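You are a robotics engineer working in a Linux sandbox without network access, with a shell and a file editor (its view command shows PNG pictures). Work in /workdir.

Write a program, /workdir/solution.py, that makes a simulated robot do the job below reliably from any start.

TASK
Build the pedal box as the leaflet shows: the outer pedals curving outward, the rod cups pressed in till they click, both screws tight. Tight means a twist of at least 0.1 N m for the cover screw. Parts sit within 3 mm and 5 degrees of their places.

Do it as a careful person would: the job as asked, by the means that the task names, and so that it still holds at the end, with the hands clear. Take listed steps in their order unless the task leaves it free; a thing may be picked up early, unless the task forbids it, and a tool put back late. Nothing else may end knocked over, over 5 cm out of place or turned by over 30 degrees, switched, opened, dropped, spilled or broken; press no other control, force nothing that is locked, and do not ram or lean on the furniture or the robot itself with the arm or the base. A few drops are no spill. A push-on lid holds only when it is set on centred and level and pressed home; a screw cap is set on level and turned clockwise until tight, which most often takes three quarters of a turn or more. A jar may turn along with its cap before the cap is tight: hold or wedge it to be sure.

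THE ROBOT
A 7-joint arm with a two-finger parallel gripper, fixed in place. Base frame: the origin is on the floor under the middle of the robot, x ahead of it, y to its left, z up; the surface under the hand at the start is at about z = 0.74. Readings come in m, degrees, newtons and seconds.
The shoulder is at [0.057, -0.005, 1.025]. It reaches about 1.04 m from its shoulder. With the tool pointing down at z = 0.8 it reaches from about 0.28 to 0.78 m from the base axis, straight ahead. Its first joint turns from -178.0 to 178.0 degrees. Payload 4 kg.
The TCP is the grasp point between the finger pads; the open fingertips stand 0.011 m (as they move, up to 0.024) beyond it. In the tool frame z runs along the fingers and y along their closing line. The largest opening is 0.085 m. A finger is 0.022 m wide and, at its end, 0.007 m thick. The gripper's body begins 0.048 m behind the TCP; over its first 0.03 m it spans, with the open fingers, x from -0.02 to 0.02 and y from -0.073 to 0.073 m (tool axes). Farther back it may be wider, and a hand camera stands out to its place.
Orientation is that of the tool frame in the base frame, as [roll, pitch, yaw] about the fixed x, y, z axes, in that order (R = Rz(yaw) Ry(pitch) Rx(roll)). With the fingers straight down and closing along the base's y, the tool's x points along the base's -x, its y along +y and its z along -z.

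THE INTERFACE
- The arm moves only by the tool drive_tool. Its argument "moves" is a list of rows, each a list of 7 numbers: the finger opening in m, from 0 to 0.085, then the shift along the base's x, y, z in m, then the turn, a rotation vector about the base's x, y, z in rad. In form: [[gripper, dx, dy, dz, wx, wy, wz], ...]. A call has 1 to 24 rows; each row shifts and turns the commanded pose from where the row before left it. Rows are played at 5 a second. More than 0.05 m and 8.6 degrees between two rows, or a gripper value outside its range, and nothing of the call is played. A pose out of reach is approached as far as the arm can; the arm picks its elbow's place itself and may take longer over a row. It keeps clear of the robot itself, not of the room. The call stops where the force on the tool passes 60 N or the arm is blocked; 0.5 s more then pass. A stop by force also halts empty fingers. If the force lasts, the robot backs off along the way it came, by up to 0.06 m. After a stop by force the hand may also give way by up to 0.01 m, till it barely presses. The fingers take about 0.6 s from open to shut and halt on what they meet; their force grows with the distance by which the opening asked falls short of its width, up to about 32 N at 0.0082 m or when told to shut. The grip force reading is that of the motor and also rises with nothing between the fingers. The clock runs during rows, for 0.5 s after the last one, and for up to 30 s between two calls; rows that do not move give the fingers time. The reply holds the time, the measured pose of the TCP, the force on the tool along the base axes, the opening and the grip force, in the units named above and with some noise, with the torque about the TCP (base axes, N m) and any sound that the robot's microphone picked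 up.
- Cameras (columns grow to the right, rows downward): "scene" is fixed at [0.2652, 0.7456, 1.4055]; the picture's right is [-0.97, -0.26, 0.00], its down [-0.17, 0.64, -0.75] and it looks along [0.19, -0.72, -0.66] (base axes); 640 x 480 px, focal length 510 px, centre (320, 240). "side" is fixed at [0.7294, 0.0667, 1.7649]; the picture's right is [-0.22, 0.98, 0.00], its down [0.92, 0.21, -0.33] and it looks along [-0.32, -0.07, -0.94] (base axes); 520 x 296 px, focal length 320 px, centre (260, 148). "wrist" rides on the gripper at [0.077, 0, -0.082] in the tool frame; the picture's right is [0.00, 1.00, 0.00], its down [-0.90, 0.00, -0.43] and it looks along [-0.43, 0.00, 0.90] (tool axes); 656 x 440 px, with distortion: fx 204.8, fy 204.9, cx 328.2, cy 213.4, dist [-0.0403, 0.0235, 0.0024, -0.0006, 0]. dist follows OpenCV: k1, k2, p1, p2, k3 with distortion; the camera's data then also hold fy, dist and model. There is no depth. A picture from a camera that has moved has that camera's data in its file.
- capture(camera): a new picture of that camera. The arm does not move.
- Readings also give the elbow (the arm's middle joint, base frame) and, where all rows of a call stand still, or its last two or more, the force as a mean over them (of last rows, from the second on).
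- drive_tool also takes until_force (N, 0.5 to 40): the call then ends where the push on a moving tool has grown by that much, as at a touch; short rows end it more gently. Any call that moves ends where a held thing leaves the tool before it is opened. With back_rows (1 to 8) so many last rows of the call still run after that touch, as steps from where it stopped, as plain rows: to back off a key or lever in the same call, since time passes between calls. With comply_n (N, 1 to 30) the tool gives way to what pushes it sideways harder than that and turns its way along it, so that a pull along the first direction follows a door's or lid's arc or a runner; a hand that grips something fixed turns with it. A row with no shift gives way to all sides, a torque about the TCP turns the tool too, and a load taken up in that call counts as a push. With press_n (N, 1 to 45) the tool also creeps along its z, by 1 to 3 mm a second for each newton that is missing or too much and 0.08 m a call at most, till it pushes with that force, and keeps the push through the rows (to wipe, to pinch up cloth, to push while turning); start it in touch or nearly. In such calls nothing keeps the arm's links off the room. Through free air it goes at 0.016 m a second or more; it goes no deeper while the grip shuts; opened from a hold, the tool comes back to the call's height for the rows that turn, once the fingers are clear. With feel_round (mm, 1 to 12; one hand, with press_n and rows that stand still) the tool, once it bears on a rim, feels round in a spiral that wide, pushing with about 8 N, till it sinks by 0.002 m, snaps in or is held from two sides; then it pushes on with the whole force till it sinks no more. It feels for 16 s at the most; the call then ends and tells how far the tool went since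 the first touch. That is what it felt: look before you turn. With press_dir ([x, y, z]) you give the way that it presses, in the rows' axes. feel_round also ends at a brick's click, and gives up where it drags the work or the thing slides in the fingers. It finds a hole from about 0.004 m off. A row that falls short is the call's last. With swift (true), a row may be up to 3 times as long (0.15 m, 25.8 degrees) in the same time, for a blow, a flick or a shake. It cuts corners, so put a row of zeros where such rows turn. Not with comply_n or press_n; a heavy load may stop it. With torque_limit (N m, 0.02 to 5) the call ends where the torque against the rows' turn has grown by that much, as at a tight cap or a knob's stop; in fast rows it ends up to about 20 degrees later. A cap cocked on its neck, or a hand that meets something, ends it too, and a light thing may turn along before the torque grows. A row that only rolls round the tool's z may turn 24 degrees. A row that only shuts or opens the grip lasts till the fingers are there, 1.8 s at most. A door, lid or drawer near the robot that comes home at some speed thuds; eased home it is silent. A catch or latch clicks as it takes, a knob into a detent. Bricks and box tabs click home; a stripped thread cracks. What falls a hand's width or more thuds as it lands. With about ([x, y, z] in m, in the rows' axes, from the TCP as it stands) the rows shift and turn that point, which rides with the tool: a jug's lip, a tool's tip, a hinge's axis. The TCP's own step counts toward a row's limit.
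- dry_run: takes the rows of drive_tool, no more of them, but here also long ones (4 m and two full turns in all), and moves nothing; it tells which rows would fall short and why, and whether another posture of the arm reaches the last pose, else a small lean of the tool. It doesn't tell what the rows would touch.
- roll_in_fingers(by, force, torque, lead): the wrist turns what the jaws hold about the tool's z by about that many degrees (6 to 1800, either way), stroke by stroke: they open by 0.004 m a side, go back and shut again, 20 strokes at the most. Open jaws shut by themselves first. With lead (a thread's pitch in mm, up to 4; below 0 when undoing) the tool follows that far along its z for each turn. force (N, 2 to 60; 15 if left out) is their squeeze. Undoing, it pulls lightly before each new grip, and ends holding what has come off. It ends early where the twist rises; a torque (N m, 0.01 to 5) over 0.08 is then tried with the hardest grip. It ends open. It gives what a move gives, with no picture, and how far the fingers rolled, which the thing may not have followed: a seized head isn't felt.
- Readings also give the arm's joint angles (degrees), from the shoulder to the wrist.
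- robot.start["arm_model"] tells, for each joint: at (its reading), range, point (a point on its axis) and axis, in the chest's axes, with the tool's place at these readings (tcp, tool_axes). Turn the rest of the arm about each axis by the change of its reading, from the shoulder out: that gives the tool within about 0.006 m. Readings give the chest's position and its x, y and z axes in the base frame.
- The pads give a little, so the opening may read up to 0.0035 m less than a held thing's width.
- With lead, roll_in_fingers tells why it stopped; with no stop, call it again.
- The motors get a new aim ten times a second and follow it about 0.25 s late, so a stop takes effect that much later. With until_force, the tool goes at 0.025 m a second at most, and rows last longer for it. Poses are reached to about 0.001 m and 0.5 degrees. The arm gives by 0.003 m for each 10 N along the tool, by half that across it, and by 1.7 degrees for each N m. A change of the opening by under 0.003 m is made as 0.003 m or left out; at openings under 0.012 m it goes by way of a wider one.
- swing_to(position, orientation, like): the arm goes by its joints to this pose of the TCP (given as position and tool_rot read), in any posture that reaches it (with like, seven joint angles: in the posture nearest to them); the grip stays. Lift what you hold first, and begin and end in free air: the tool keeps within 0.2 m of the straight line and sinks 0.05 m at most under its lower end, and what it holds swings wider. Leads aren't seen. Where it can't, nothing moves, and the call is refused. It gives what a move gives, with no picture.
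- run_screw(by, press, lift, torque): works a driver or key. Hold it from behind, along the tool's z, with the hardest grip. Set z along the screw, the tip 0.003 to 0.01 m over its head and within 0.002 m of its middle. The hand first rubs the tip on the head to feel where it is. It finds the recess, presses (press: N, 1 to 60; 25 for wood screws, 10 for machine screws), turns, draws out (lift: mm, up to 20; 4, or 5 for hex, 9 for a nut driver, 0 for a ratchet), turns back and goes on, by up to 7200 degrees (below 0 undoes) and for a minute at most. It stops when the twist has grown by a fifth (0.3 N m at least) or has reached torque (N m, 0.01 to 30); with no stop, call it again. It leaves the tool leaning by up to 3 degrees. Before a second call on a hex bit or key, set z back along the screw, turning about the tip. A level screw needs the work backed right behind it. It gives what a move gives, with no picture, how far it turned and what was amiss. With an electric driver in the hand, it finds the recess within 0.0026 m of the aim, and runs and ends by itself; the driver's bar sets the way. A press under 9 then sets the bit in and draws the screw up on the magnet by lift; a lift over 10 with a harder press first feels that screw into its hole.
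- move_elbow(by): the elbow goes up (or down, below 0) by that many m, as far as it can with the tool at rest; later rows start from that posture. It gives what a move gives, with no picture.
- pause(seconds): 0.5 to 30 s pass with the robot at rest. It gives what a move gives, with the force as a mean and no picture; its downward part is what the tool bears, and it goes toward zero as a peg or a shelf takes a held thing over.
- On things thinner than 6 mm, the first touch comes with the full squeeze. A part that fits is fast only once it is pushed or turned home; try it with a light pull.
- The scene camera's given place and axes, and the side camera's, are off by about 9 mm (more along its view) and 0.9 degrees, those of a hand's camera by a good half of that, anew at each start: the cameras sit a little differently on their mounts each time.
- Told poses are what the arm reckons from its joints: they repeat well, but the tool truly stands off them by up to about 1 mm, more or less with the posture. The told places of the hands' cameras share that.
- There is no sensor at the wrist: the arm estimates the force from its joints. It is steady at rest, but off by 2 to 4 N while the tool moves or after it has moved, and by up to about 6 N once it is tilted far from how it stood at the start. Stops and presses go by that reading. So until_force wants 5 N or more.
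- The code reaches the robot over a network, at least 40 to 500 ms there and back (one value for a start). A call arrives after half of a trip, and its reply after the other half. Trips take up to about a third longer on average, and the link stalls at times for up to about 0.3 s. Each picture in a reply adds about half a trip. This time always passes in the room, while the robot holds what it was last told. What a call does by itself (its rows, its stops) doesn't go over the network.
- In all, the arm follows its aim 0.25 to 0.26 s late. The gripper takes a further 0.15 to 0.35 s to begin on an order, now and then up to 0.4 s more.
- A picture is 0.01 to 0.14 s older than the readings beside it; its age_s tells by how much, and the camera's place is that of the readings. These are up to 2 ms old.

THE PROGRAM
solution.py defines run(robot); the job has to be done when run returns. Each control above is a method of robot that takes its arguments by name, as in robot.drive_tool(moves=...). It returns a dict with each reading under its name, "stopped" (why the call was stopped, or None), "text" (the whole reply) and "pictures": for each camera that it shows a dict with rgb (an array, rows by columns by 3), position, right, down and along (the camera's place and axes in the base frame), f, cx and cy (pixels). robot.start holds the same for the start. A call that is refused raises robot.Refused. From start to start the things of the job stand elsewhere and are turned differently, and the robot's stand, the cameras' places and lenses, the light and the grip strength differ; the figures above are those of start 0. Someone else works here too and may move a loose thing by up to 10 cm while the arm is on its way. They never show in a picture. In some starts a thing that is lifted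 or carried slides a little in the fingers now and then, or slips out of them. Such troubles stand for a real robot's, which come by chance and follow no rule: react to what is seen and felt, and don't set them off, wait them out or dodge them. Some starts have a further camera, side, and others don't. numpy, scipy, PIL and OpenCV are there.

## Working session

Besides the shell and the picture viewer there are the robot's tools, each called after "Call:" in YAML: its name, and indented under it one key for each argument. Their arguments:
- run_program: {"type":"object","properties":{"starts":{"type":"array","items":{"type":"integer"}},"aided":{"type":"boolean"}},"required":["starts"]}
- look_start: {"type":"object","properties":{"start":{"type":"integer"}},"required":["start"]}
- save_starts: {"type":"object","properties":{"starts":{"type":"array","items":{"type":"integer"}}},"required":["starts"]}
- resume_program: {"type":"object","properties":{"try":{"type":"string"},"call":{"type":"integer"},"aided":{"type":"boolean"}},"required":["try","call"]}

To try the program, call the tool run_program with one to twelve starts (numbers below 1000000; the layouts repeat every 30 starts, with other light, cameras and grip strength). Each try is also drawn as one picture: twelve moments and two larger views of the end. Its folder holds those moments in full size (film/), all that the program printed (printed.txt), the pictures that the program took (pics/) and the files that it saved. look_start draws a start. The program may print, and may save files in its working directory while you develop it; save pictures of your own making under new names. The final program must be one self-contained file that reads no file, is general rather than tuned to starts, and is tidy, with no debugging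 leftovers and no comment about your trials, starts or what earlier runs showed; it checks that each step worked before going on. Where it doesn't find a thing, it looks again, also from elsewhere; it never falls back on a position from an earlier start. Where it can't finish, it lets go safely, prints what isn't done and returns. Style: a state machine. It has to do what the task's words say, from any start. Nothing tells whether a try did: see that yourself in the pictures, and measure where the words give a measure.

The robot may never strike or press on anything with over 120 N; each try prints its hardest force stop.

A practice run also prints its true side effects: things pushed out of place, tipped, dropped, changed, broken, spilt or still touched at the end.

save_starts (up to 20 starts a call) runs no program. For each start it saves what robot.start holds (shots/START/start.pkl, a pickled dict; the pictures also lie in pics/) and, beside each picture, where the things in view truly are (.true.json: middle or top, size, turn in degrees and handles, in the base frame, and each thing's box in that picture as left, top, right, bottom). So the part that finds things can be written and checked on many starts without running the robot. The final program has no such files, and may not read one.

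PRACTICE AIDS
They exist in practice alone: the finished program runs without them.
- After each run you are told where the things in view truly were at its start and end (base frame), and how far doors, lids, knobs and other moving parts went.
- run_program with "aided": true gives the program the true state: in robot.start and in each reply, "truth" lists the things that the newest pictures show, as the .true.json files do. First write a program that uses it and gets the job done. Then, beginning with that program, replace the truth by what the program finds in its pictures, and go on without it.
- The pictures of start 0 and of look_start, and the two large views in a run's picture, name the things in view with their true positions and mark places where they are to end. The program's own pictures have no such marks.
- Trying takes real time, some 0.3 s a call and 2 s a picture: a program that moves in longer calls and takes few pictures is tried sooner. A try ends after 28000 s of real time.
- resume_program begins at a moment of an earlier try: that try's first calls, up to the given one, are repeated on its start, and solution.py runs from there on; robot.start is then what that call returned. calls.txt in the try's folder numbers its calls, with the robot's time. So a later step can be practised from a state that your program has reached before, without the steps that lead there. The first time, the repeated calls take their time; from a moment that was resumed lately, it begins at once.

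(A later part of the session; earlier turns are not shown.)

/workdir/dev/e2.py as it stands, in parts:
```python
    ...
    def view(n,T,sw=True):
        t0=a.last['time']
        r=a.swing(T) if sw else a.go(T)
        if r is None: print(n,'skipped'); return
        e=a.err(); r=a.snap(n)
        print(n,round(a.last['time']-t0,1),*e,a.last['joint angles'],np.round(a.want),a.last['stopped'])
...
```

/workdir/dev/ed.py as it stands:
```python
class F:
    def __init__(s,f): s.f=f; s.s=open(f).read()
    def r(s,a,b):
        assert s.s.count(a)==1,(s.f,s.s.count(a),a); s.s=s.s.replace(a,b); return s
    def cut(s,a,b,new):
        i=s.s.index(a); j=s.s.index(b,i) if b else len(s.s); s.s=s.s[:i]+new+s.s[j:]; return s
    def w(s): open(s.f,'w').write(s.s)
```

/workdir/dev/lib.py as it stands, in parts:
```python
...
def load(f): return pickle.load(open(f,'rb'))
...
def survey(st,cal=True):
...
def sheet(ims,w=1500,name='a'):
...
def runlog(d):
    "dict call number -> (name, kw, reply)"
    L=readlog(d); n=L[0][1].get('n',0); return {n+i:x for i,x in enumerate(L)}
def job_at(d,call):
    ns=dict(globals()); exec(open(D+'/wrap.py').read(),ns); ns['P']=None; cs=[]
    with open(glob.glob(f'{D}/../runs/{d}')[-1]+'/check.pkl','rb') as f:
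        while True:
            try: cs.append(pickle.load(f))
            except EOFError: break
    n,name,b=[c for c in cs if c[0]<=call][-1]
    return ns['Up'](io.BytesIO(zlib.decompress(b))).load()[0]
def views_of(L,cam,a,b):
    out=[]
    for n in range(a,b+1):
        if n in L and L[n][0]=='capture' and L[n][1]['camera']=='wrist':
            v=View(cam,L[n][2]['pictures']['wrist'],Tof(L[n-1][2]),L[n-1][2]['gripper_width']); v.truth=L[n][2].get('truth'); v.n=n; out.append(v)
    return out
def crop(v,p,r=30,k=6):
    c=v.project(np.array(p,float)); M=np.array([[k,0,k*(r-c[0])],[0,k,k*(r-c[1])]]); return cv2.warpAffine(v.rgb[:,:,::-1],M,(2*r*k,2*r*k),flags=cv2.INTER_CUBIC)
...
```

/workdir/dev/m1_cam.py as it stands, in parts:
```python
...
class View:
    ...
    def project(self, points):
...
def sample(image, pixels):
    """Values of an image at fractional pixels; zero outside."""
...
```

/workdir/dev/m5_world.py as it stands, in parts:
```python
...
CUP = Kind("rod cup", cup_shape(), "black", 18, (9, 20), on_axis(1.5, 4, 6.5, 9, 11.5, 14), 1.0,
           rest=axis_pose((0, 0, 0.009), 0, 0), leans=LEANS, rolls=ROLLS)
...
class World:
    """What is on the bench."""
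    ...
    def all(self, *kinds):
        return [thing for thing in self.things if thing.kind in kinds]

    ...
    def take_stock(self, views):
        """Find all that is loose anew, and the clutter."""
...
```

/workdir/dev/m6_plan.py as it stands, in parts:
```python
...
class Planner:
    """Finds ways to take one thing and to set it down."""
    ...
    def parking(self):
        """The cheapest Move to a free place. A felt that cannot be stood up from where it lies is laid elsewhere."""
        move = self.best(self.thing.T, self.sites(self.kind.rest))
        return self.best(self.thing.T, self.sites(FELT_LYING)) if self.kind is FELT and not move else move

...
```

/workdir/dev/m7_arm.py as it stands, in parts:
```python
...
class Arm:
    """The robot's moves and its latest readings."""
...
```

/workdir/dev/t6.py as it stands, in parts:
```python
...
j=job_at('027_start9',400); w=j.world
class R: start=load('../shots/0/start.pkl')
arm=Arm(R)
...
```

```bash
cd /workdir/dev; rm -rf ../runs/028_start{0,7,8,9,10,11,12,13,14}; grep -n "masks\|hues" m*_*.py | grep -v "^m1" | cut -c1-170; cat t.py | head -40; for s in 2 5 6; do grep -A60 "TAKE screwdriver" ../runs/028_start$s/trace.txt | cut -c1-140 | head -50; done
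```

```text
m4_map.py:43:        self.masks, self.layers = [], {}
m4_map.py:46:            self.masks.append({name: mask * (cv2.dilate(covered, disc(2)) == 0) for name, mask in view.hues.items()})
m4_map.py:51:        for view, masks in zip(self.views, self.masks):
m4_map.py:54:            sums = sums + np.array([sample(masks[name], pixels) for name in ("lit", *families)]) * steep
m4_map.py:59:            self.layers[k] = dict(zip(self.masks[0], self.shares(bench_grid(CELL, TABLE + LAYERS[k]), *self.masks[0])))
m4_map.py:143:            for view, masks in zip(self.views, self.masks):
m4_map.py:146:                    sights += sample(masks["table"], view.project(points)) * sample(bare, (landing[:, 1::-1] - CORNER[::-1]) / CELL)
from lib import *
import lib
def one(st):
    mode=sys.argv[1]; lib.DEBUG=[]
    s,cam,V,truth=survey(st,cal=mode!='cal'); w=world_of(st) if mode=='small' else World(); t0=time.time()
    w.take_stock(V)
    pickle.dump((cam.correction,cam.hue),open(f'../tmp/cal{st}.pkl','wb'))
    pickle.dump(([(t.kind.name,t.T) for t in w.things],w.clutter,w.beyond),open(f'../tmp/world{st}.pkl','wb'))
    o=''
    for k in (FELT,CUP,SCREW):
        ts=[t['centre'] for t in truth if KD.get(t['name']) is k]; c=[(sc,[np.linalg.norm(m-t) for t in ts]) for n,sc,m in lib.DEBUG if n==k.name]
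        o+=f" {min(max([sc for sc,d in c if d[i]<.008]+[0]) for i in range(len(ts))):.2f}/{max([sc for sc,d in c if min(d)>.014]+[0]):.2f}"
    c=compare(w,truth)
    return f'{st} {time.time()-t0:.0f}s{o} {c if c[0] or c[1] else ""}'
sts=[int(a) for a in sys.argv[2:]] or range(30)
pmap(one,sts)
for k in range(2): sheet([cv2.resize(hmap(world_of(st),st),None,fx=.95,fy=.95) for st in range(15*k,15*k+15)],1620,'ab'[k])
[840 1824s] TAKE screwdriver at [0.741, 0.323, 0.752] (263,-52,0) c1/4
[854 1852s]   confirm True moved[1.2, -2.0, 0.0] up0.06 err[2, -3, -3] tilt0
[863 1869s]   load 0.5 d[0.0, 0.0, 0.0] r[0.0, 0.0, 0.0] err[2, -3, -2] tilt1
[863 1869s]   took (263,-52,0) w33.2 c0
[874 1891s]   load 0.55 d[0.2, -0.1, 1.7] r[-0.4, -1.2, 0.3] err[-1, 3, 0] tilt87
[874 1891s]   box 0.77 moved[0.1, 1.3] err[1, 1, 0] tilt0
[880 1902s]   lower 1.6 (120,34,-1) F[2.2, 0.9, 0.5]
[885 1910s]   lower 0.6 (120,34,0) F[1.9, 0.5, -0.7]
[887 1918s]   twist False 72 dz-2.0 M-0.19 F[2.7, 1.5, 8.5]
[889 1923s]    stop: stopped in row 6: the torque grew by the amount asked; the commanded pose is now the measured one
[889 1923s]   twist True 14 dz0.2 M-0.24 F[2.8, 2.4, -0.7]
[892 1928s]    stop: stopped in row 4: the torque grew by the amount asked; the commanded pose is now the measured one
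[892 1928s]   twist True 5 dz0.0 M-0.07 F[2.8, 0.9, -1.2]
[897 1934s]   TIGHT [-86.0, 57.0] -> [-86.0, 46.0]
[909 1960s]   load 0.62 d[0.0, 0.0, 0.0] r[0.0, 0.0, 0.0] err[6, -1, -3] tilt84
[909 1960s]   box 0.65 moved[-1.8, -0.9] err[0, 0, 0] tilt0
[914 1970s]   lower -0.9 (350,34,-1) F[1.8, 0.2, -2.2]
[919 1977s]   lower -2.7 (350,33,-1) F[3.4, -0.2, 1.1]
[921 1982s]    stop: stopped in row 5: the torque grew by the amount asked; the commanded pose is now the measured one
[921 1982s]   twist True 11 dz-0.2 M-0.16 F[2.8, -0.5, -2.5]
[924 1992s]   twist False 72 dz-0.4 M-0.43 F[-1.7, 0.9, 10.1]
[926 1996s]   twist False 15 dz0.0 M-0.39 F[-0.9, 1.1, 11.2]
[933 2010s]   lower -2.5 (350,33,-1) F[2.2, 0.5, 0.1]
[935 2020s]   twist False 72 dz-0.6 M-0.42 F[0.5, 0.4, 12.6]
[937 2025s]   twist False 21 dz-0.2 M-0.26 F[-1.6, 0.8, 10.7]
[944 2038s]   lower -1.5 (350,34,-1) F[2.9, -0.4, 1.5]
[946 2046s]    stop: stopped in row 14: the torque grew by the amount asked; the commanded pose is now the measured one
[946 2046s]   twist True 36 dz-1.8 M-0.27 F[1.5, 1.7, -1.7]
[949 2054s]   twist False 54 dz-1.5 M-0.26 F[-1.4, 0.7, 10.7]
[956 2067s]   lower -2.7 (350,33,0) F[1.0, -0.4, -2.3]
[958 2075s]   twist False 72 dz-0.7 M-0.39 F[-1.6, -0.8, 11.0]
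[960 2080s]   twist False 21 dz0.0 M-0.33 F[-2.6, 1.4, 12.7]
[968 2095s]   lower 1.3 (350,34,-1) F[2.5, 1.1, -0.9]
[973 2102s]   lower -2.9 (350,33,-1) F[2.2, 0.8, -1.6]
[975 2110s]   twist False 72 dz-0.1 M-0.46 F[-0.1, -0.2, 11.9]
[977 2115s]   twist False 21 dz-0.1 M-0.43 F[1.2, 1.3, 10.0]
[984 2128s]   lower -1.0 (350,34,-1) F[2.8, 1.1, 1.6]
[986 2133s]    stop: stopped in row 8: the torque grew by the amount asked; the commanded pose is now the measured one
[986 2133s]   twist True 17 dz-1.1 M-0.33 F[2.7, 1.6, -1.6]
[989 2139s]    stop: stopped in row 4: the torque grew by the amount asked; the commanded pose is now the measured one
[989 2139s]   twist True 6 dz-0.1 M0.02 F[0.9, -0.2, -2.7]
[994 2145s]   TIGHT [-86.0, 46.0] -> [-109.0, 46.0]
[995 2147s]  down at [0.755, 0.422, 0.747]
[1002 2160s]   load 0.47 d[-1.2, -0.1, -0.8] r[0.1, 1.0, -0.1] err[2, -2, -5] tilt5
[1006 2168s]   lower -1.0 (263,-52,0) F[0.9, 2.0, -1.3]
[1008 2172s] END cpu 143
[1244 2400s] TAKE screwdriver at [0.75, 0.416, 0.752] (291,0,18) c10/4
[1255 2420s]   confirm True moved[0.0, -0.0, 0.0] up0.06 err[1, 0, -3] tilt0
[1264 2436s]   load 0.7 d[-0.2, -0.5, 0.6] r[0.1, -1.3, -1.1] err[1, 0, -4] tilt0
[1264 2436s]   took (291,0,18) w33.1 c9
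[1264 2436s]  down at [0.584, 0.384, 0.747]
[1270 2450s]   load 0.63 d[-0.2, -0.2, 0.1] r[0.0, 1.3, -0.0] err[0, 1, -4] tilt17
[1274 2458s]   lower -0.7 (159,0,0) F[0.9, 2.6, 3.4]
[1276 2461s] TAKE screwdriver at [0.488, 0.419, 0.752] (160,-56,0) c0/2
[1288 2480s]   confirm True moved[-0.2, -0.5, 0.0] up0.06 err[0, 1, -3] tilt22
[1297 2496s]   load 0.68 d[0.1, 0.1, 0.8] r[-0.2, -1.0, 0.1] err[0, 1, -3] tilt22
[1297 2496s]   took (160,-56,0) w33.6 c0
[1307 2512s]   load 0.36 d[-0.4, 0.0, 0.5] r[-0.1, -0.5, 0.1] err[-1, 3, 0] tilt86
[1307 2512s]   box 0.59 moved[-0.5, 0.9] err[-1, 1, 0] tilt0
[1313 2522s]   lower 1.5 (140,29,0) F[0.8, 1.9, 1.6]
[1318 2529s]   lower -0.6 (140,30,0) F[0.8, 0.9, 2.2]
[1320 2539s]   twist False 72 dz-1.1 M0.11 F[1.5, 0.3, 12.1]
[1322 2546s]    stop: stopped in row 13: the torque grew by the amount asked; the commanded pose is now the measured one
[1322 2546s]   twist True 38 dz-0.3 M-0.01 F[0.9, 2.2, 2.0]
[1325 2551s]    stop: stopped in row 4: the torque grew by the amount asked; the commanded pose is now the measured one
[1325 2551s]   twist True 6 dz-0.2 M0.05 F[2.6, 2.9, 1.2]
[1330 2556s]   TIGHT [-106.0, 110.0] -> [-106.0, 30.0]
[1344 2586s]   load 0.17 d[0.0, 0.0, 0.0] r[0.0, 0.0, 0.0] err[0, 0, -3] tilt88
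[1344 2586s]   box 0.71 moved[0.5, -0.8] err[-1, 0, 0] tilt0
[1352 2600s]   lower -2.2 (10,29,0) F[1.9, 2.9, 1.7]
[1357 2606s]   lower -2.7 (10,30,0) F[3.6, 3.4, 3.4]
[1359 2614s]   twist False 72 dz0.1 M-0.16 F[2.5, 4.0, 11.6]
[1361 2620s]   twist False 30 dz0.0 M-0.22 F[5.6, 4.2, 10.8]
[1369 2635s]   lower 1.2 (10,29,-1) F[3.1, 2.4, 1.4]
[1374 2641s]   lower -2.6 (10,30,0) F[1.7, 2.2, 1.8]
[1376 2648s]   twist False 72 dz-0.1 M-0.15 F[1.6, 4.4, 11.7]
[1378 2654s]   twist False 30 dz-0.1 M-0.07 F[3.3, 2.6, 10.1]
[1385 2666s]   lower -2.9 (10,30,-1) F[2.4, 2.6, 1.5]
[1387 2674s]   twist False 72 dz0.1 M-0.1 F[1.6, 2.7, 10.5]
[1389 2679s]   twist False 30 dz0.0 M0.07 F[2.1, 3.0, 12.0]
[1396 2691s]   lower -2.1 (10,30,0) F[2.7, 4.4, 2.0]
[1398 2699s]   twist False 72 dz-0.2 M0.01 F[3.1, 4.0, 11.9]
[1400 2704s]   twist False 30 dz-0.3 M0.01 F[5.3, 3.5, 10.5]
[1408 2719s]   lower 0.4 (10,29,0) F[1.3, 2.5, 1.2]
[1410 2726s]    stop: stopped in row 15: the torque grew by the amount asked; the commanded pose is now the measured one
[1410 2726s]   twist True 43 dz-2.4 M-0.01 F[1.8, 2.5, 1.5]
[1413 2731s]    stop: stopped in row 4: the torque grew by the amount asked; the commanded pose is now the measured one
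[1413 2731s]   twist True 5 dz-0.1 M-0.1 F[1.8, 1.7, 2.8]
[1418 2736s]   TIGHT [-106.0, 30.0] -> [-121.0, 30.0]
[1419 2738s]  down at [0.584, 0.384, 0.747]
[1428 2758s]   load 0.72 d[-1.9, -0.1, -0.8] r[0.0, 2.2, -0.0] err[0, 0, -4] tilt11
[1432 2766s]   lower -0.1 (161,-55,0) F[1.6, 2.6, 3.7]
[1434 2769s] TAKE screwdriver at [0.488, 0.418, 0.752] (160,0,0) c0/1
[1446 2786s]   confirm True moved[-0.3, 3.9, 0.0] up0.06 err[0, 0, -3] tilt0
[1455 2801s]   load 0.61 d[1.0, -0.0, 0.1] r[-0.0, -1.4, 0.3] err[0, 0, -3] tilt2
[1455 2801s]   took (161,0,0) w33.1 c0
```

```bash
cd /workdir/dev; python - <<'EOF'
from ed import F
F('m1_cam.py').r('''        """A mask for each family of colours."""''','''        """A mask of 0 or 255 for each family of colours."""''').r("{hue: (mask * self.open).astype(np.float32) for","{hue: mask * self.open * np.uint8(255) for").w()
F('m4_map.py').r("sums[1:] / (sums[0] + 0.1)","sums[1:] / (sums[0] + 25)").r('''sights += sample(masks["table"], view.project(points)) * sample''','''sights += sample(masks["table"], view.project(points)) / 255 * sample''').w()
EOF
cat > t7.py <<'EOF'
from lib import *
ims=[]
for d,calls_ in (('028_start2',(863,874,897,909,994)),('028_start6',(1297,1307,1330,1344,1418))):
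    L=runlog(d); cam=job_at(d,calls_[0]).arm.camera
    for n in calls_:
        v=views_of(L,cam,n-2,n)[-1]; im=cv2.resize(v.rgb[20:300,268:388,::-1],None,fx=2.5,fy=2.5,interpolation=cv2.INTER_CUBIC); cv2.putText(im,str(v.n),(3,14),0,.5,(0,255,255)); ims.append(im)
sheet(ims,1530)
EOF
python t7.py; /usr/bin/time -v python t.py cal 3 2>&1 | grep -E "^3|Maximum res"
```

```text
(no output)
```

View /workdir/tmp/a.png

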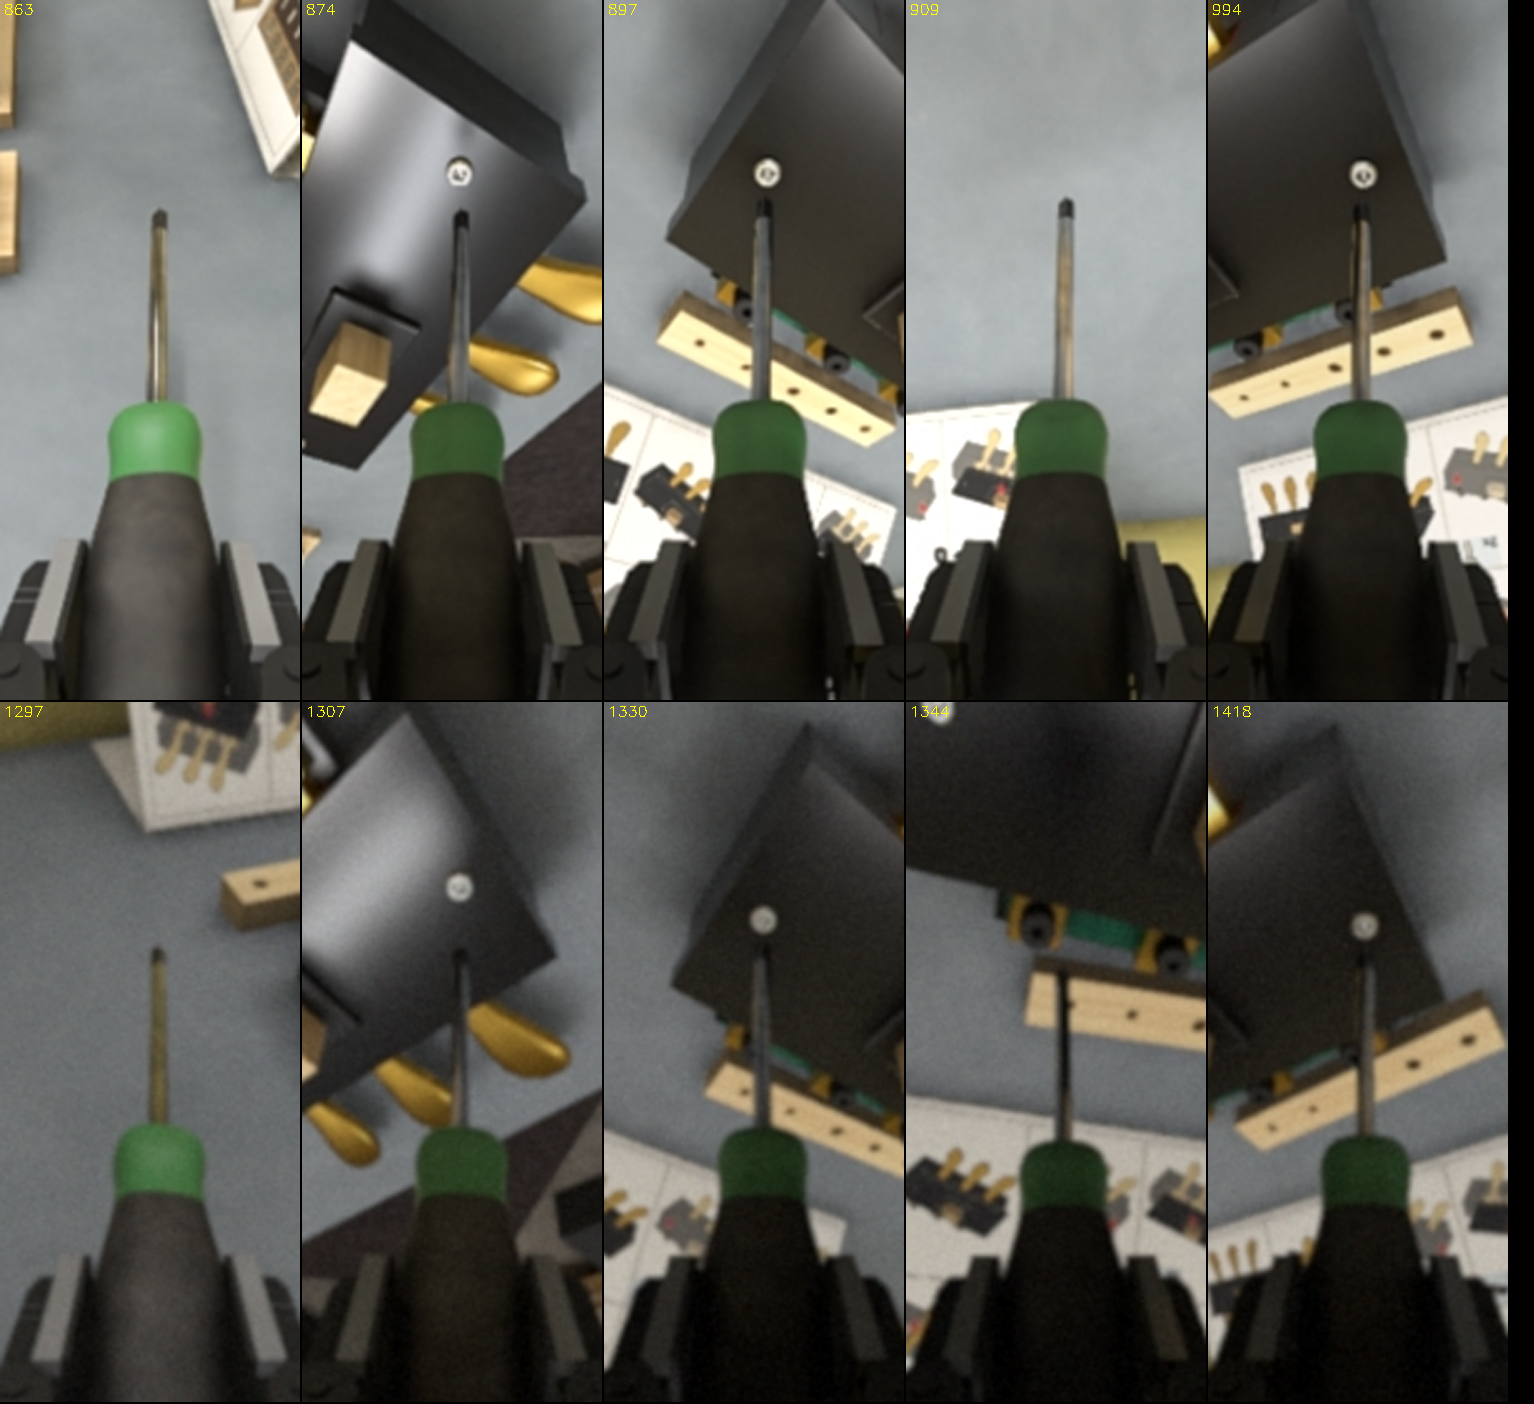

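```bash
cd /workdir/runs; grep -n "" 028_start5/trace.txt | sed -n '/TAKE screw at/,$p' | cut -d: -f2- | cut -c1-130 | tail -n +12 | head -48; for s in 5 6; do grep -B2 -A6 -E "left the tool|slipped" 028_start$s/trace.txt | grep -v -E "== |TROUBLE|stock" | cut -c1-120; done; cd ../dev; python t.py cal 3 & sleep 45; ps -eo rss,cmd | grep "t.py" | head -4; wait
```

```text
[751 1272s]   load 0.67 d[-0.5, -0.2, -0.7] r[0.1, 0.7, -0.0] err[0, 1, 0] tilt2
[751 1272s]   box 0.73 moved[-0.1, 0.0] err[0, 1, 0] tilt0
[754 1276s]   load 0.57 d[0.2, -0.1, -0.1] r[0.0, 0.5, -0.0] err[0, 1, -1] tilt3
[759 1283s]   lower 0.1 (281,29,0) F[-1.5, -2.3, 5.2]
[767 1292s]   sits True 0.63 d[0.2, 0.3, 0.4] err[0, 0, -1] tilt0
[775 1304s]   box 0.75 moved[0.5, -0.5] err[0, 0, 0] tilt0
[780 1312s]   lower 0.9 (201,0,0) F[-0.7, -3.4, 3.3]
[784 1374s]   roll 635.0 z0.8353 F[0.6, -2.3, 2.5]
[789 1446s]   roll 720.0 z0.8360 F[0.0, -2.0, 2.5]
[794 1480s]    stop: the twist at the wrist rose to the torque asked for
[794 1480s]   roll 200.0 z0.8359 F[2.1, -2.9, 2.5]
[802 1490s]   sits True 0.41 d[-0.1, 0.3, 1.0] err[0, 0, 0] tilt0
[802 1490s] TAKE screw at [0.754, 0.045, 0.744] (115,0,0) c7/4
[812 1507s]   confirm True moved[0.4, -0.7, 0.0] up0.14 err[1, -1, 0] tilt82
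[821 1524s]   load 0.86 d[0.0, 0.0, 0.0] r[0.0, 0.0, 0.0] err[0, -1, -1] tilt81
[821 1524s]   took (115,0,0) w10.5 c7
[821 1524s]  down at [0.616, -0.088, 0.745]
[826 1536s]   load 0.69 d[-0.3, 0.0, -0.4] r[-0.0, -0.5, 0.0] err[1, 1, 0] tilt78
[830 1543s]   lower -0.4 (240,0,0) F[0.3, -1.7, 6.3]
[832 1547s] TAKE screw at [0.62, -0.081, 0.744] (240,-55,0) c2/2
[847 1569s]   confirm True moved[-1.0, -2.0, -0.0] up0.14 err[0, -1, 0] tilt82
[856 1585s]   load 0.77 d[-1.1, 0.1, -1.4] r[-0.0, -0.5, 0.0] err[-1, -2, 3] tilt71
[856 1585s]   took (240,-55,0) w10.5 c2
[865 1600s]   load 0.78 d[0.0, 0.0, 0.0] r[0.0, 0.0, 0.0] err[1, 4, 0] tilt13
[865 1600s]   box 0.64 moved[-0.4, 0.7] err[0, 0, 0] tilt0
[868 1604s]   load 0.59 d[0.0, 0.0, 0.0] r[0.0, 0.0, 0.0] err[1, 4, 0] tilt13
[874 1612s]   lower 12.2 (251,27,0) F[0.0, -2.1, 2.1]
[880 1619s]   lower 12.1 (251,27,0) F[0.8, -2.5, 3.4]
[886 1626s]   lower 12.1 (251,27,0) F[-0.2, -2.3, 3.5]
[892 1634s]   lower 12.2 (251,26,0) F[-1.7, -2.3, 3.8]
[896 1639s]   lower 12.0 (251,26,0) F[-1.2, -3.2, 2.6]
[902 1646s]   lower 11.8 (251,26,0) F[-0.1, -2.8, 2.2]
[906 1651s]   lower 11.4 (251,26,0) F[-0.2, -3.5, 2.2]
[912 1658s]   lower 10.7 (251,26,0) F[0.4, -4.0, 4.0]
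[918 1665s]   lower 10.3 (251,26,0) F[0.1, -1.5, 2.7]
[923 1671s]   lower 9.7 (251,26,0) F[-0.9, -3.1, 3.4]
[929 1678s]   lower 8.7 (251,26,0) F[0.0, -3.0, 2.4]
[936 1688s]   lower 0.7 (251,27,0) F[-1.5, -3.6, 5.1]
[944 1697s]   sits True 0.52 d[-0.2, -0.2, -1.1] err[2, 11, -9] tilt85
[951 1707s]   box 0.55 moved[0.7, -0.4] err[0, 0, 0] tilt0
[956 1715s]   lower 5.8 (180,0,0) F[0.0, -2.3, 5.0]
[956 1715s] TROUBLE the fingertips do not come down on the cover beside the screw
[956 1715s] == recover
[957 1716s] == survey
[1016 1805s] stock missing [] cpu 164
[1027 1827s]   box 0.57 moved[0.1, 0.1] err[1, 0, 0] tilt0
[1033 1836s]   lower 6.0 (180,0,0) F[0.9, -2.3, 2.7]
[1033 1836s] TROUBLE the fingertips do not come down on the cover beside the screw
[166 299s]   load 0.5 d[0.4, 0.0, 0.2] r[-0.0, -0.3, 0.0] err[0, 0, 0] tilt1
[166 299s]   took (255,0,0) w18.4 c3
[167 302s]    stop: the held thing left the tool; the commanded pose is now the measured one
[224 393s] TAKE felt at [0.699, -0.143, 0.749] (105,-10,0) c2/5
[234 419s]   confirm True moved[-0.1, -0.3, 0.0] up1.00 err[0, 0, 0] tilt180
[243 435s]   load 0.45 d[0.0, 0.0, 0.0] r[0.0, 0.0, 0.0] err[0, -1, 1] tilt178
[115 220s]   load 0.37 d[0.0, 0.0, 0.0] r[0.0, 0.0, 0.0] err[-1, 1, 0] tilt1
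[115 220s]   took (105,-10,0) w18.0 c1
[117 226s]    stop: the held thing left the tool; the commanded pose is now the measured one
[176 320s] TAKE felt at [0.405, 0.205, 0.749] (120,-10,0) c2/5
[186 348s]   confirm True moved[0.4, -0.4, 0.0] up1.00 err[0, 1, 0] tilt0
[195 364s]   load 0.45 d[1.2, 0.0, 0.3] r[-0.0, -0.3, 0.0] err[0, -2, -1] tilt1
--
[521 894s]   load 0.42 d[-0.4, -0.1, -0.1] r[0.0, 1.1, -0.0] err[0, 1, -1] tilt90
[521 894s]   took (249,-45,0) w12.0 c2
[522 897s]    stop: the held thing left the tool; the commanded pose is now the measured one
[581 987s] TAKE rod cup at [0.402, 0.3, 0.749] (299,-35,0) c5/6
[598 1032s]   confirm True moved[-0.2, -0.0, 0.0] up0.00 err[-1, 0, 0] tilt90
[608 1048s]   load 0.5 d[1.2, -0.2, 1.1] r[0.1, -1.6, -0.1] err[-1, 0, 0] tilt90
--
[866 1474s]   load 0.52 d[0.0, 0.0, 0.0] r[0.0, 0.0, 0.0] err[0, 1, -2] tilt1
[866 1474s]   box 0.74 moved[-0.2, -0.2] err[-1, 1, 0] tilt0
[867 1476s]    stop: the held thing left the tool; the commanded pose is now the measured one
[925 1563s] TAKE screw at [0.598, -0.05, 0.744] (266,-55,0) c5/5
[941 1600s]   confirm True moved[0.3, 0.8, 0.0] up0.14 err[1, 1, 0] tilt82
[949 1616s]    stop: stopped in row 7: the held thing left the tool; the commanded pose is now the measured one
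[1009 1707s] TAKE screw at [0.598, -0.105, 0.744] (91,0,0) c1/4
[1019 1728s]   confirm True moved[-0.1, -0.4, 0.0] up0.14 err[0, 1, 0] tilt82
[1028 1744s]   load 0.76 d[0.1, 0.0, 0.1] r[-0.0, 0.2, 0.0] err[0, 0, 0] tilt81
3 34s 0.73/0.18 0.55/0.26 0.64/0.21 
 2700 grep t.py
```

```bash
cd /workdir/dev; cat > slips.py <<'EOF'
from lib import *
for d in sorted(glob.glob('../runs/0'+sys.argv[1]+'_start*')):
    d=os.path.basename(d); L=runlog(d); g=None; k=0
    for n in sorted(L):
        nm,kw,r=L[n]
        if isinstance(r,str) or nm in('capture','start'): continue
        p=np.array(r['position'])
        if nm=='drive_tool' and kw['moves'][0][0]>0: g=None
        if g: g[2]+=np.linalg.norm(p-g[3]); g[3]=p
        if nm=='drive_tool' and kw['moves'][0][0]==0 and not g and r['gripper_width']>.003: g=[r['time'],p,0,p,r['gripper_width']]; k+=1
        if 'left the tool' in r['text'] and g: print(d,n,f'grip {k} w{g[4]*1000:.0f} t{r["time"]-g[0]:.0f} path{g[2]:.2f} away{np.linalg.norm((p-g[1])[:2]):.2f} up{p[2]-g[1][2]:.2f}',nm); g=None
EOF
python slips.py '2[3-8]'; python - <<'EOF'
import resource
from lib import *
s,cam,V,truth=survey(3,cal=False); w=World(); print(resource.getrusage(0).ru_maxrss); w.take_stock(V); print(resource.getrusage(0).ru_maxrss)
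class R: start=load('../shots/0/start.pkl')
Planner(w,Arm(R),w.all(CUP)[0]).parking(); print(resource.getrusage(0).ru_maxrss)
L=runlog('028_start5'); cam=job_at('028_start5',856).arm.camera
ims=[]
for n in (750,751,754,856,864,865,868,940,944):
    v=views_of(L,cam,n-3,n)[-1]
    if n<900: im=cv2.resize(v.rgb[130:290,268:388,::-1],None,fx=3,fy=3,interpolation=cv2.INTER_CUBIC)
    else: im=crop(v,[.563,-.016,.815],40,4)
    cv2.putText(im,str(v.n),(3,14),0,.5,(0,255,255)); ims.append(im)
sheet(ims,1500)
EOF
```

```text
023_start1 74 grip 1 w18 t2 path0.07 away0.00 up0.07 drive_tool
023_start1 339 grip 7 w18 t2 path0.05 away0.00 up0.05 drive_tool
024_start1 339 grip 1 w18 t2 path0.06 away0.00 up0.06 drive_tool
024_start1 1254 grip 14 w33 t35 path0.58 away0.29 up0.17 drive_tool
025_start1 558 grip 2 w12 t1 path0.05 away0.00 up0.05 drive_tool
027_start13 1002 grip 18 w10 t8 path0.32 away0.15 up0.13 swing_to
027_start13 1358 grip 21 w33 t89 path4.53 away0.02 up0.21 swing_to
027_start9 274 grip 3 w19 t6 path0.12 away0.04 up0.07 swing_to
028_start5 167 grip 3 w18 t7 path0.18 away0.10 up0.08 swing_to
028_start6 117 grip 2 w18 t9 path0.11 away0.04 up0.08 swing_to
028_start6 522 grip 11 w12 t6 path0.09 away0.02 up0.08 swing_to
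028_start6 867 grip 18 w11 t21 path0.70 away0.15 up0.10 swing_to
028_start6 949 grip 19 w10 t2 path0.07 away0.00 up0.07 drive_tool
114160
312532
312532Traceback (most recent call last):
  File "<stdin>", line 9, in <module>
IndexError: list index out of range
```

View /workdir/tmp/a.png

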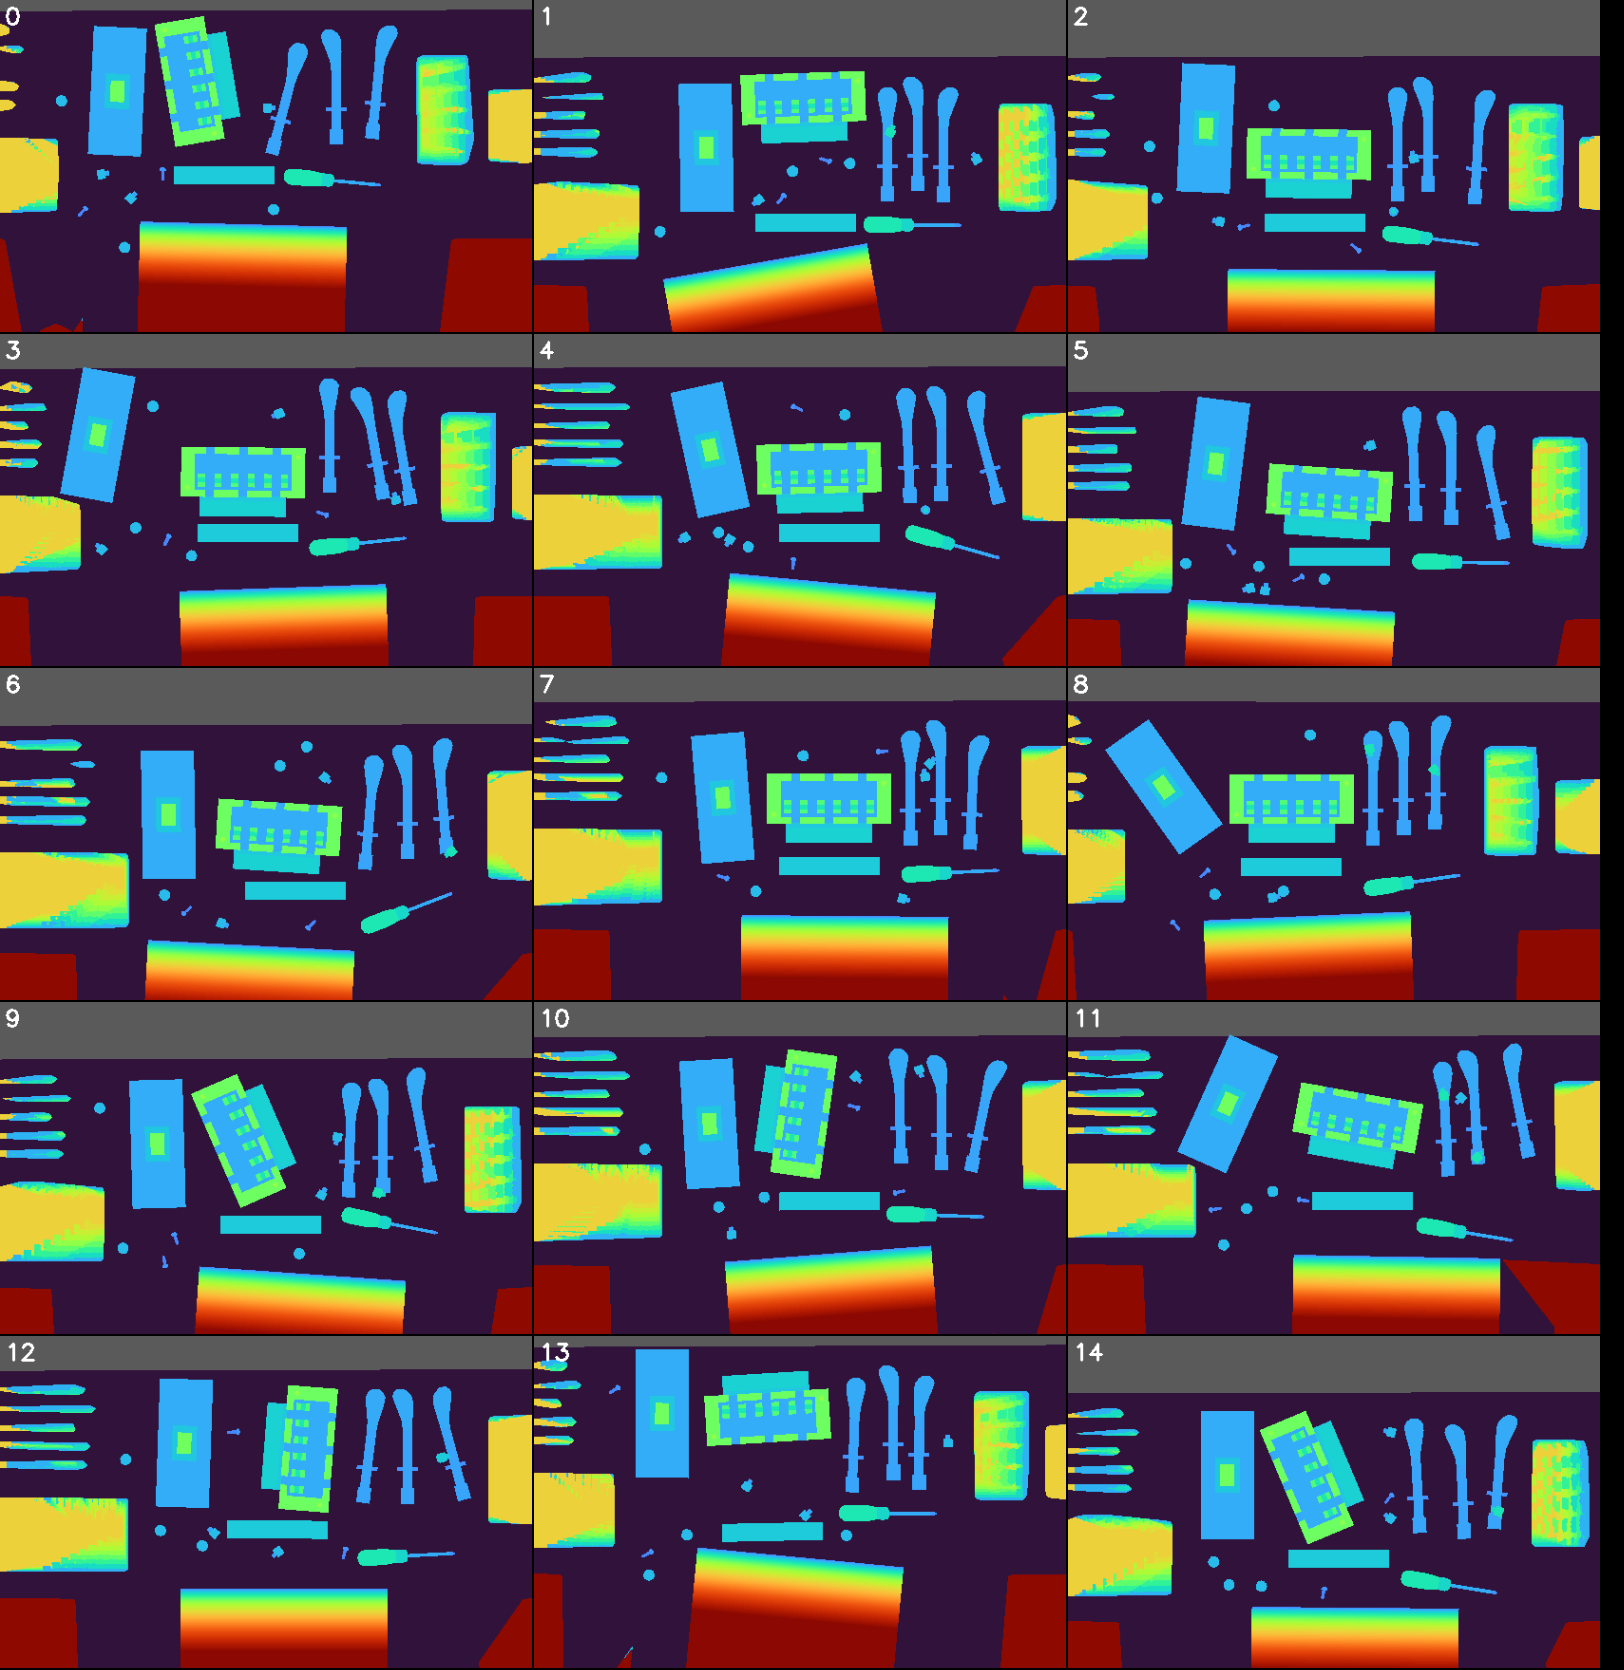

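```bash
cd /workdir/dev; cat > t7.py <<'EOF'
from lib import *
L=runlog('028_start5'); cam=job_at('028_start5',856).arm.camera
ims=[]
for n in (742,751,754,856,865,868,940,944):
    v=views_of(L,cam,n-8,n)[-1]
    if n<900: im=cv2.resize(v.rgb[170:290,288:368,::-1],None,fx=3,fy=3,interpolation=cv2.INTER_CUBIC)
    else: im=crop(v,[.563,-.016,.815],40,4)
    cv2.putText(im,str(v.n),(3,14),0,.5,(0,255,255)); ims.append(im)
sheet(ims,1500)
EOF
python t7.py
```

```text
Traceback (most recent call last):
  File "/workdir/dev/t7.py", line 5, in <module>
    v=views_of(L,cam,n-8,n)[-1]
      ~~~~~~~~~~~~~~~~~~~~~^^^^
IndexError: list index out of range
```

View /workdir/tmp/a.png

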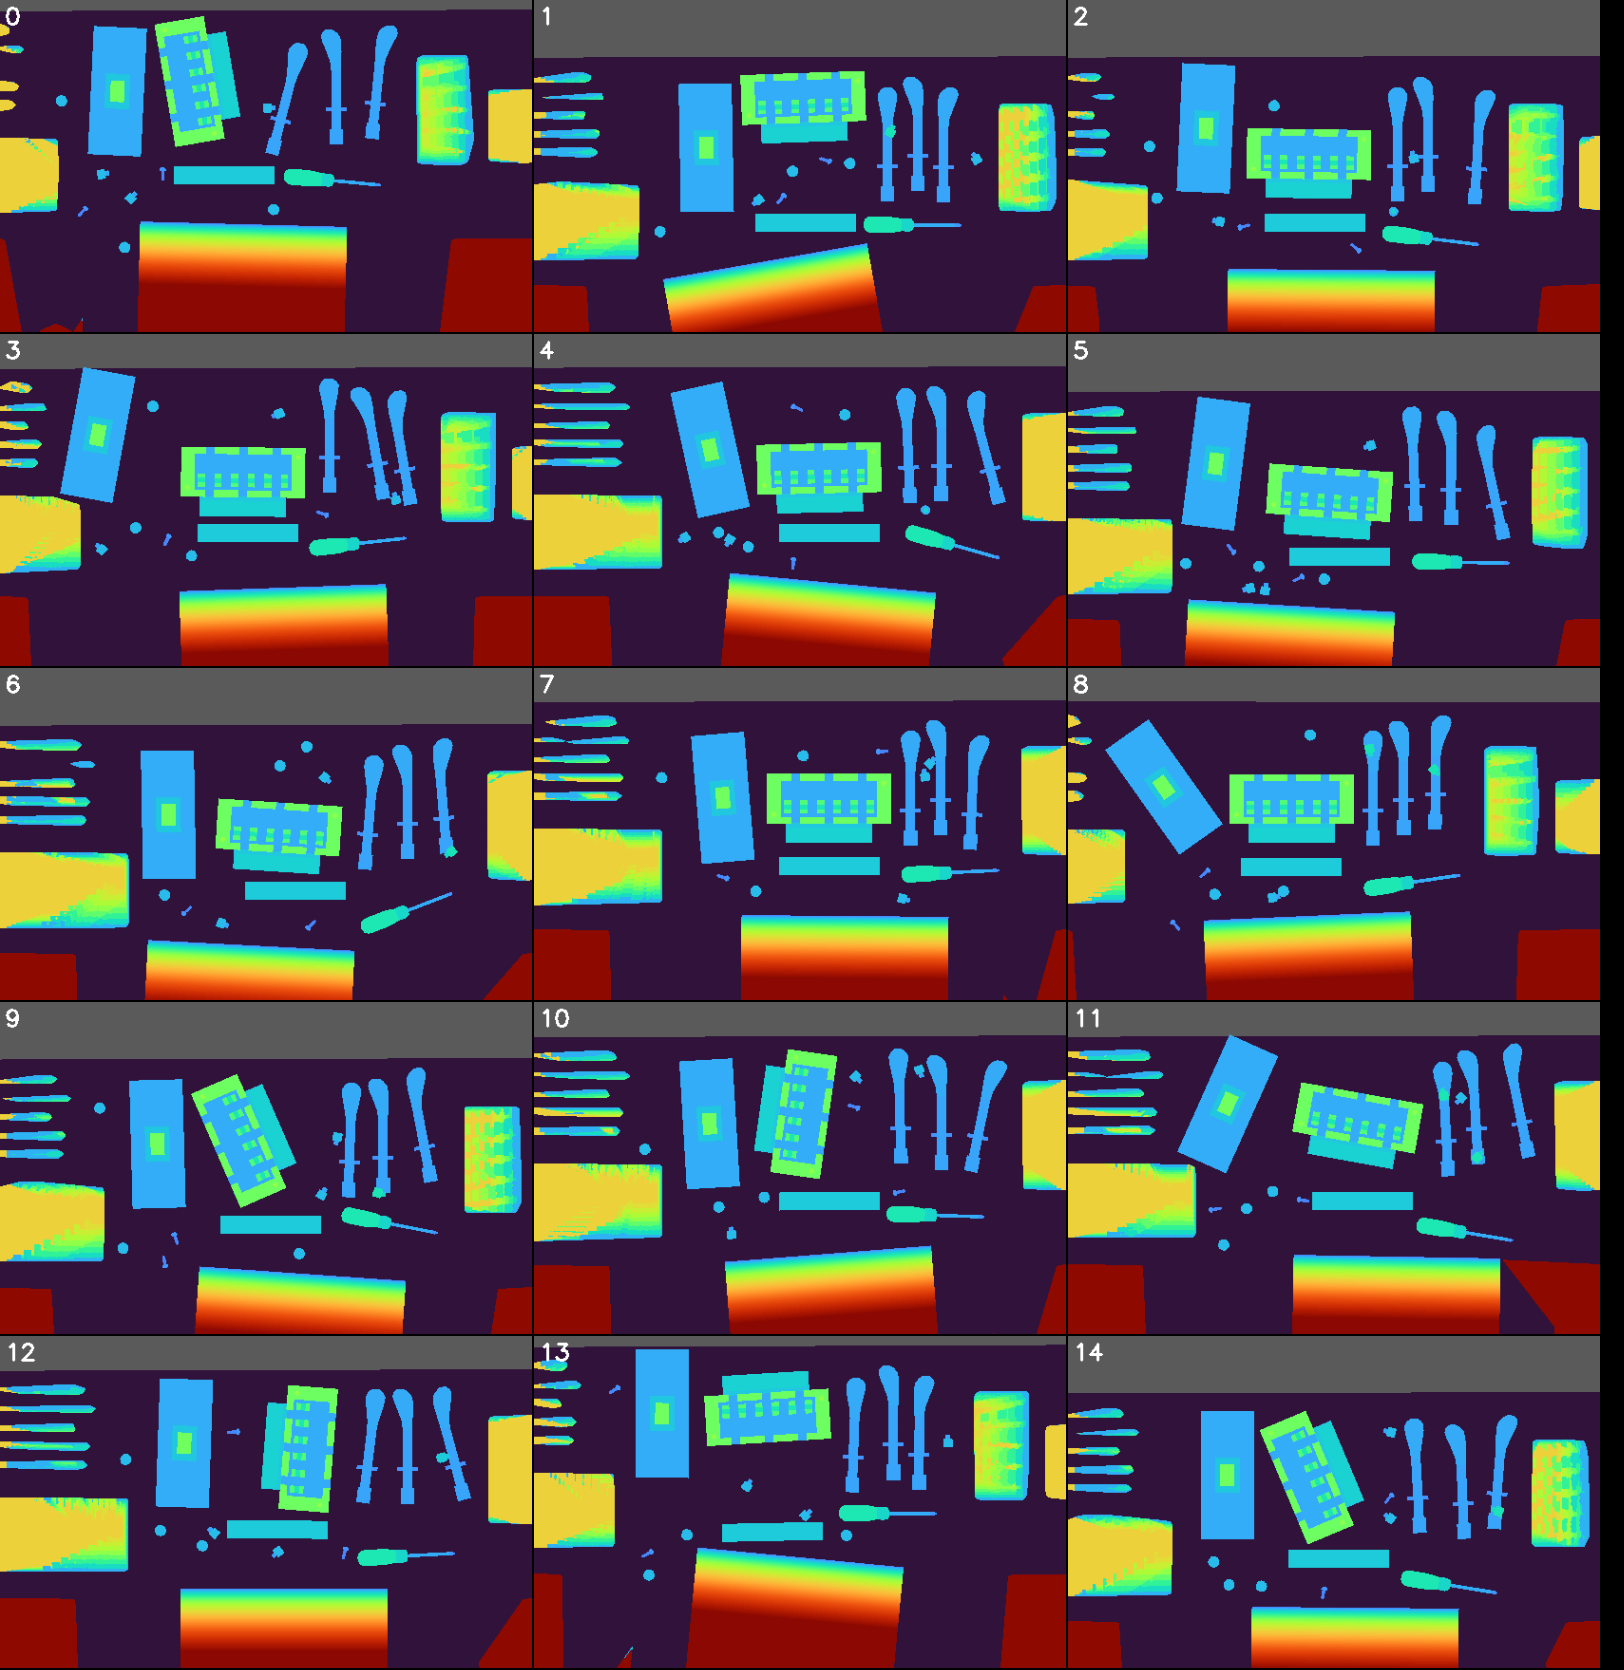

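```bash
cd /workdir/dev; rm -f ../tmp/a.png; cat > t7.py <<'EOF'
from lib import *
L=runlog('028_start5'); cam=job_at('028_start5',856).arm.camera
ims=[]
for v in views_of(L,cam,738,754)[-4:]+views_of(L,cam,850,944):
    if v.n<900: im=cv2.resize(v.rgb[170:290,288:368,::-1],None,fx=2.2,fy=2.2,interpolation=cv2.INTER_CUBIC)
    else: im=crop(v,[.563,-.016,.815],30,4)
    cv2.putText(im,str(v.n),(3,14),0,.5,(0,255,255)); ims.append(im)
sheet(ims,1450)
EOF
python t7.py
```

```text
(no output)
```

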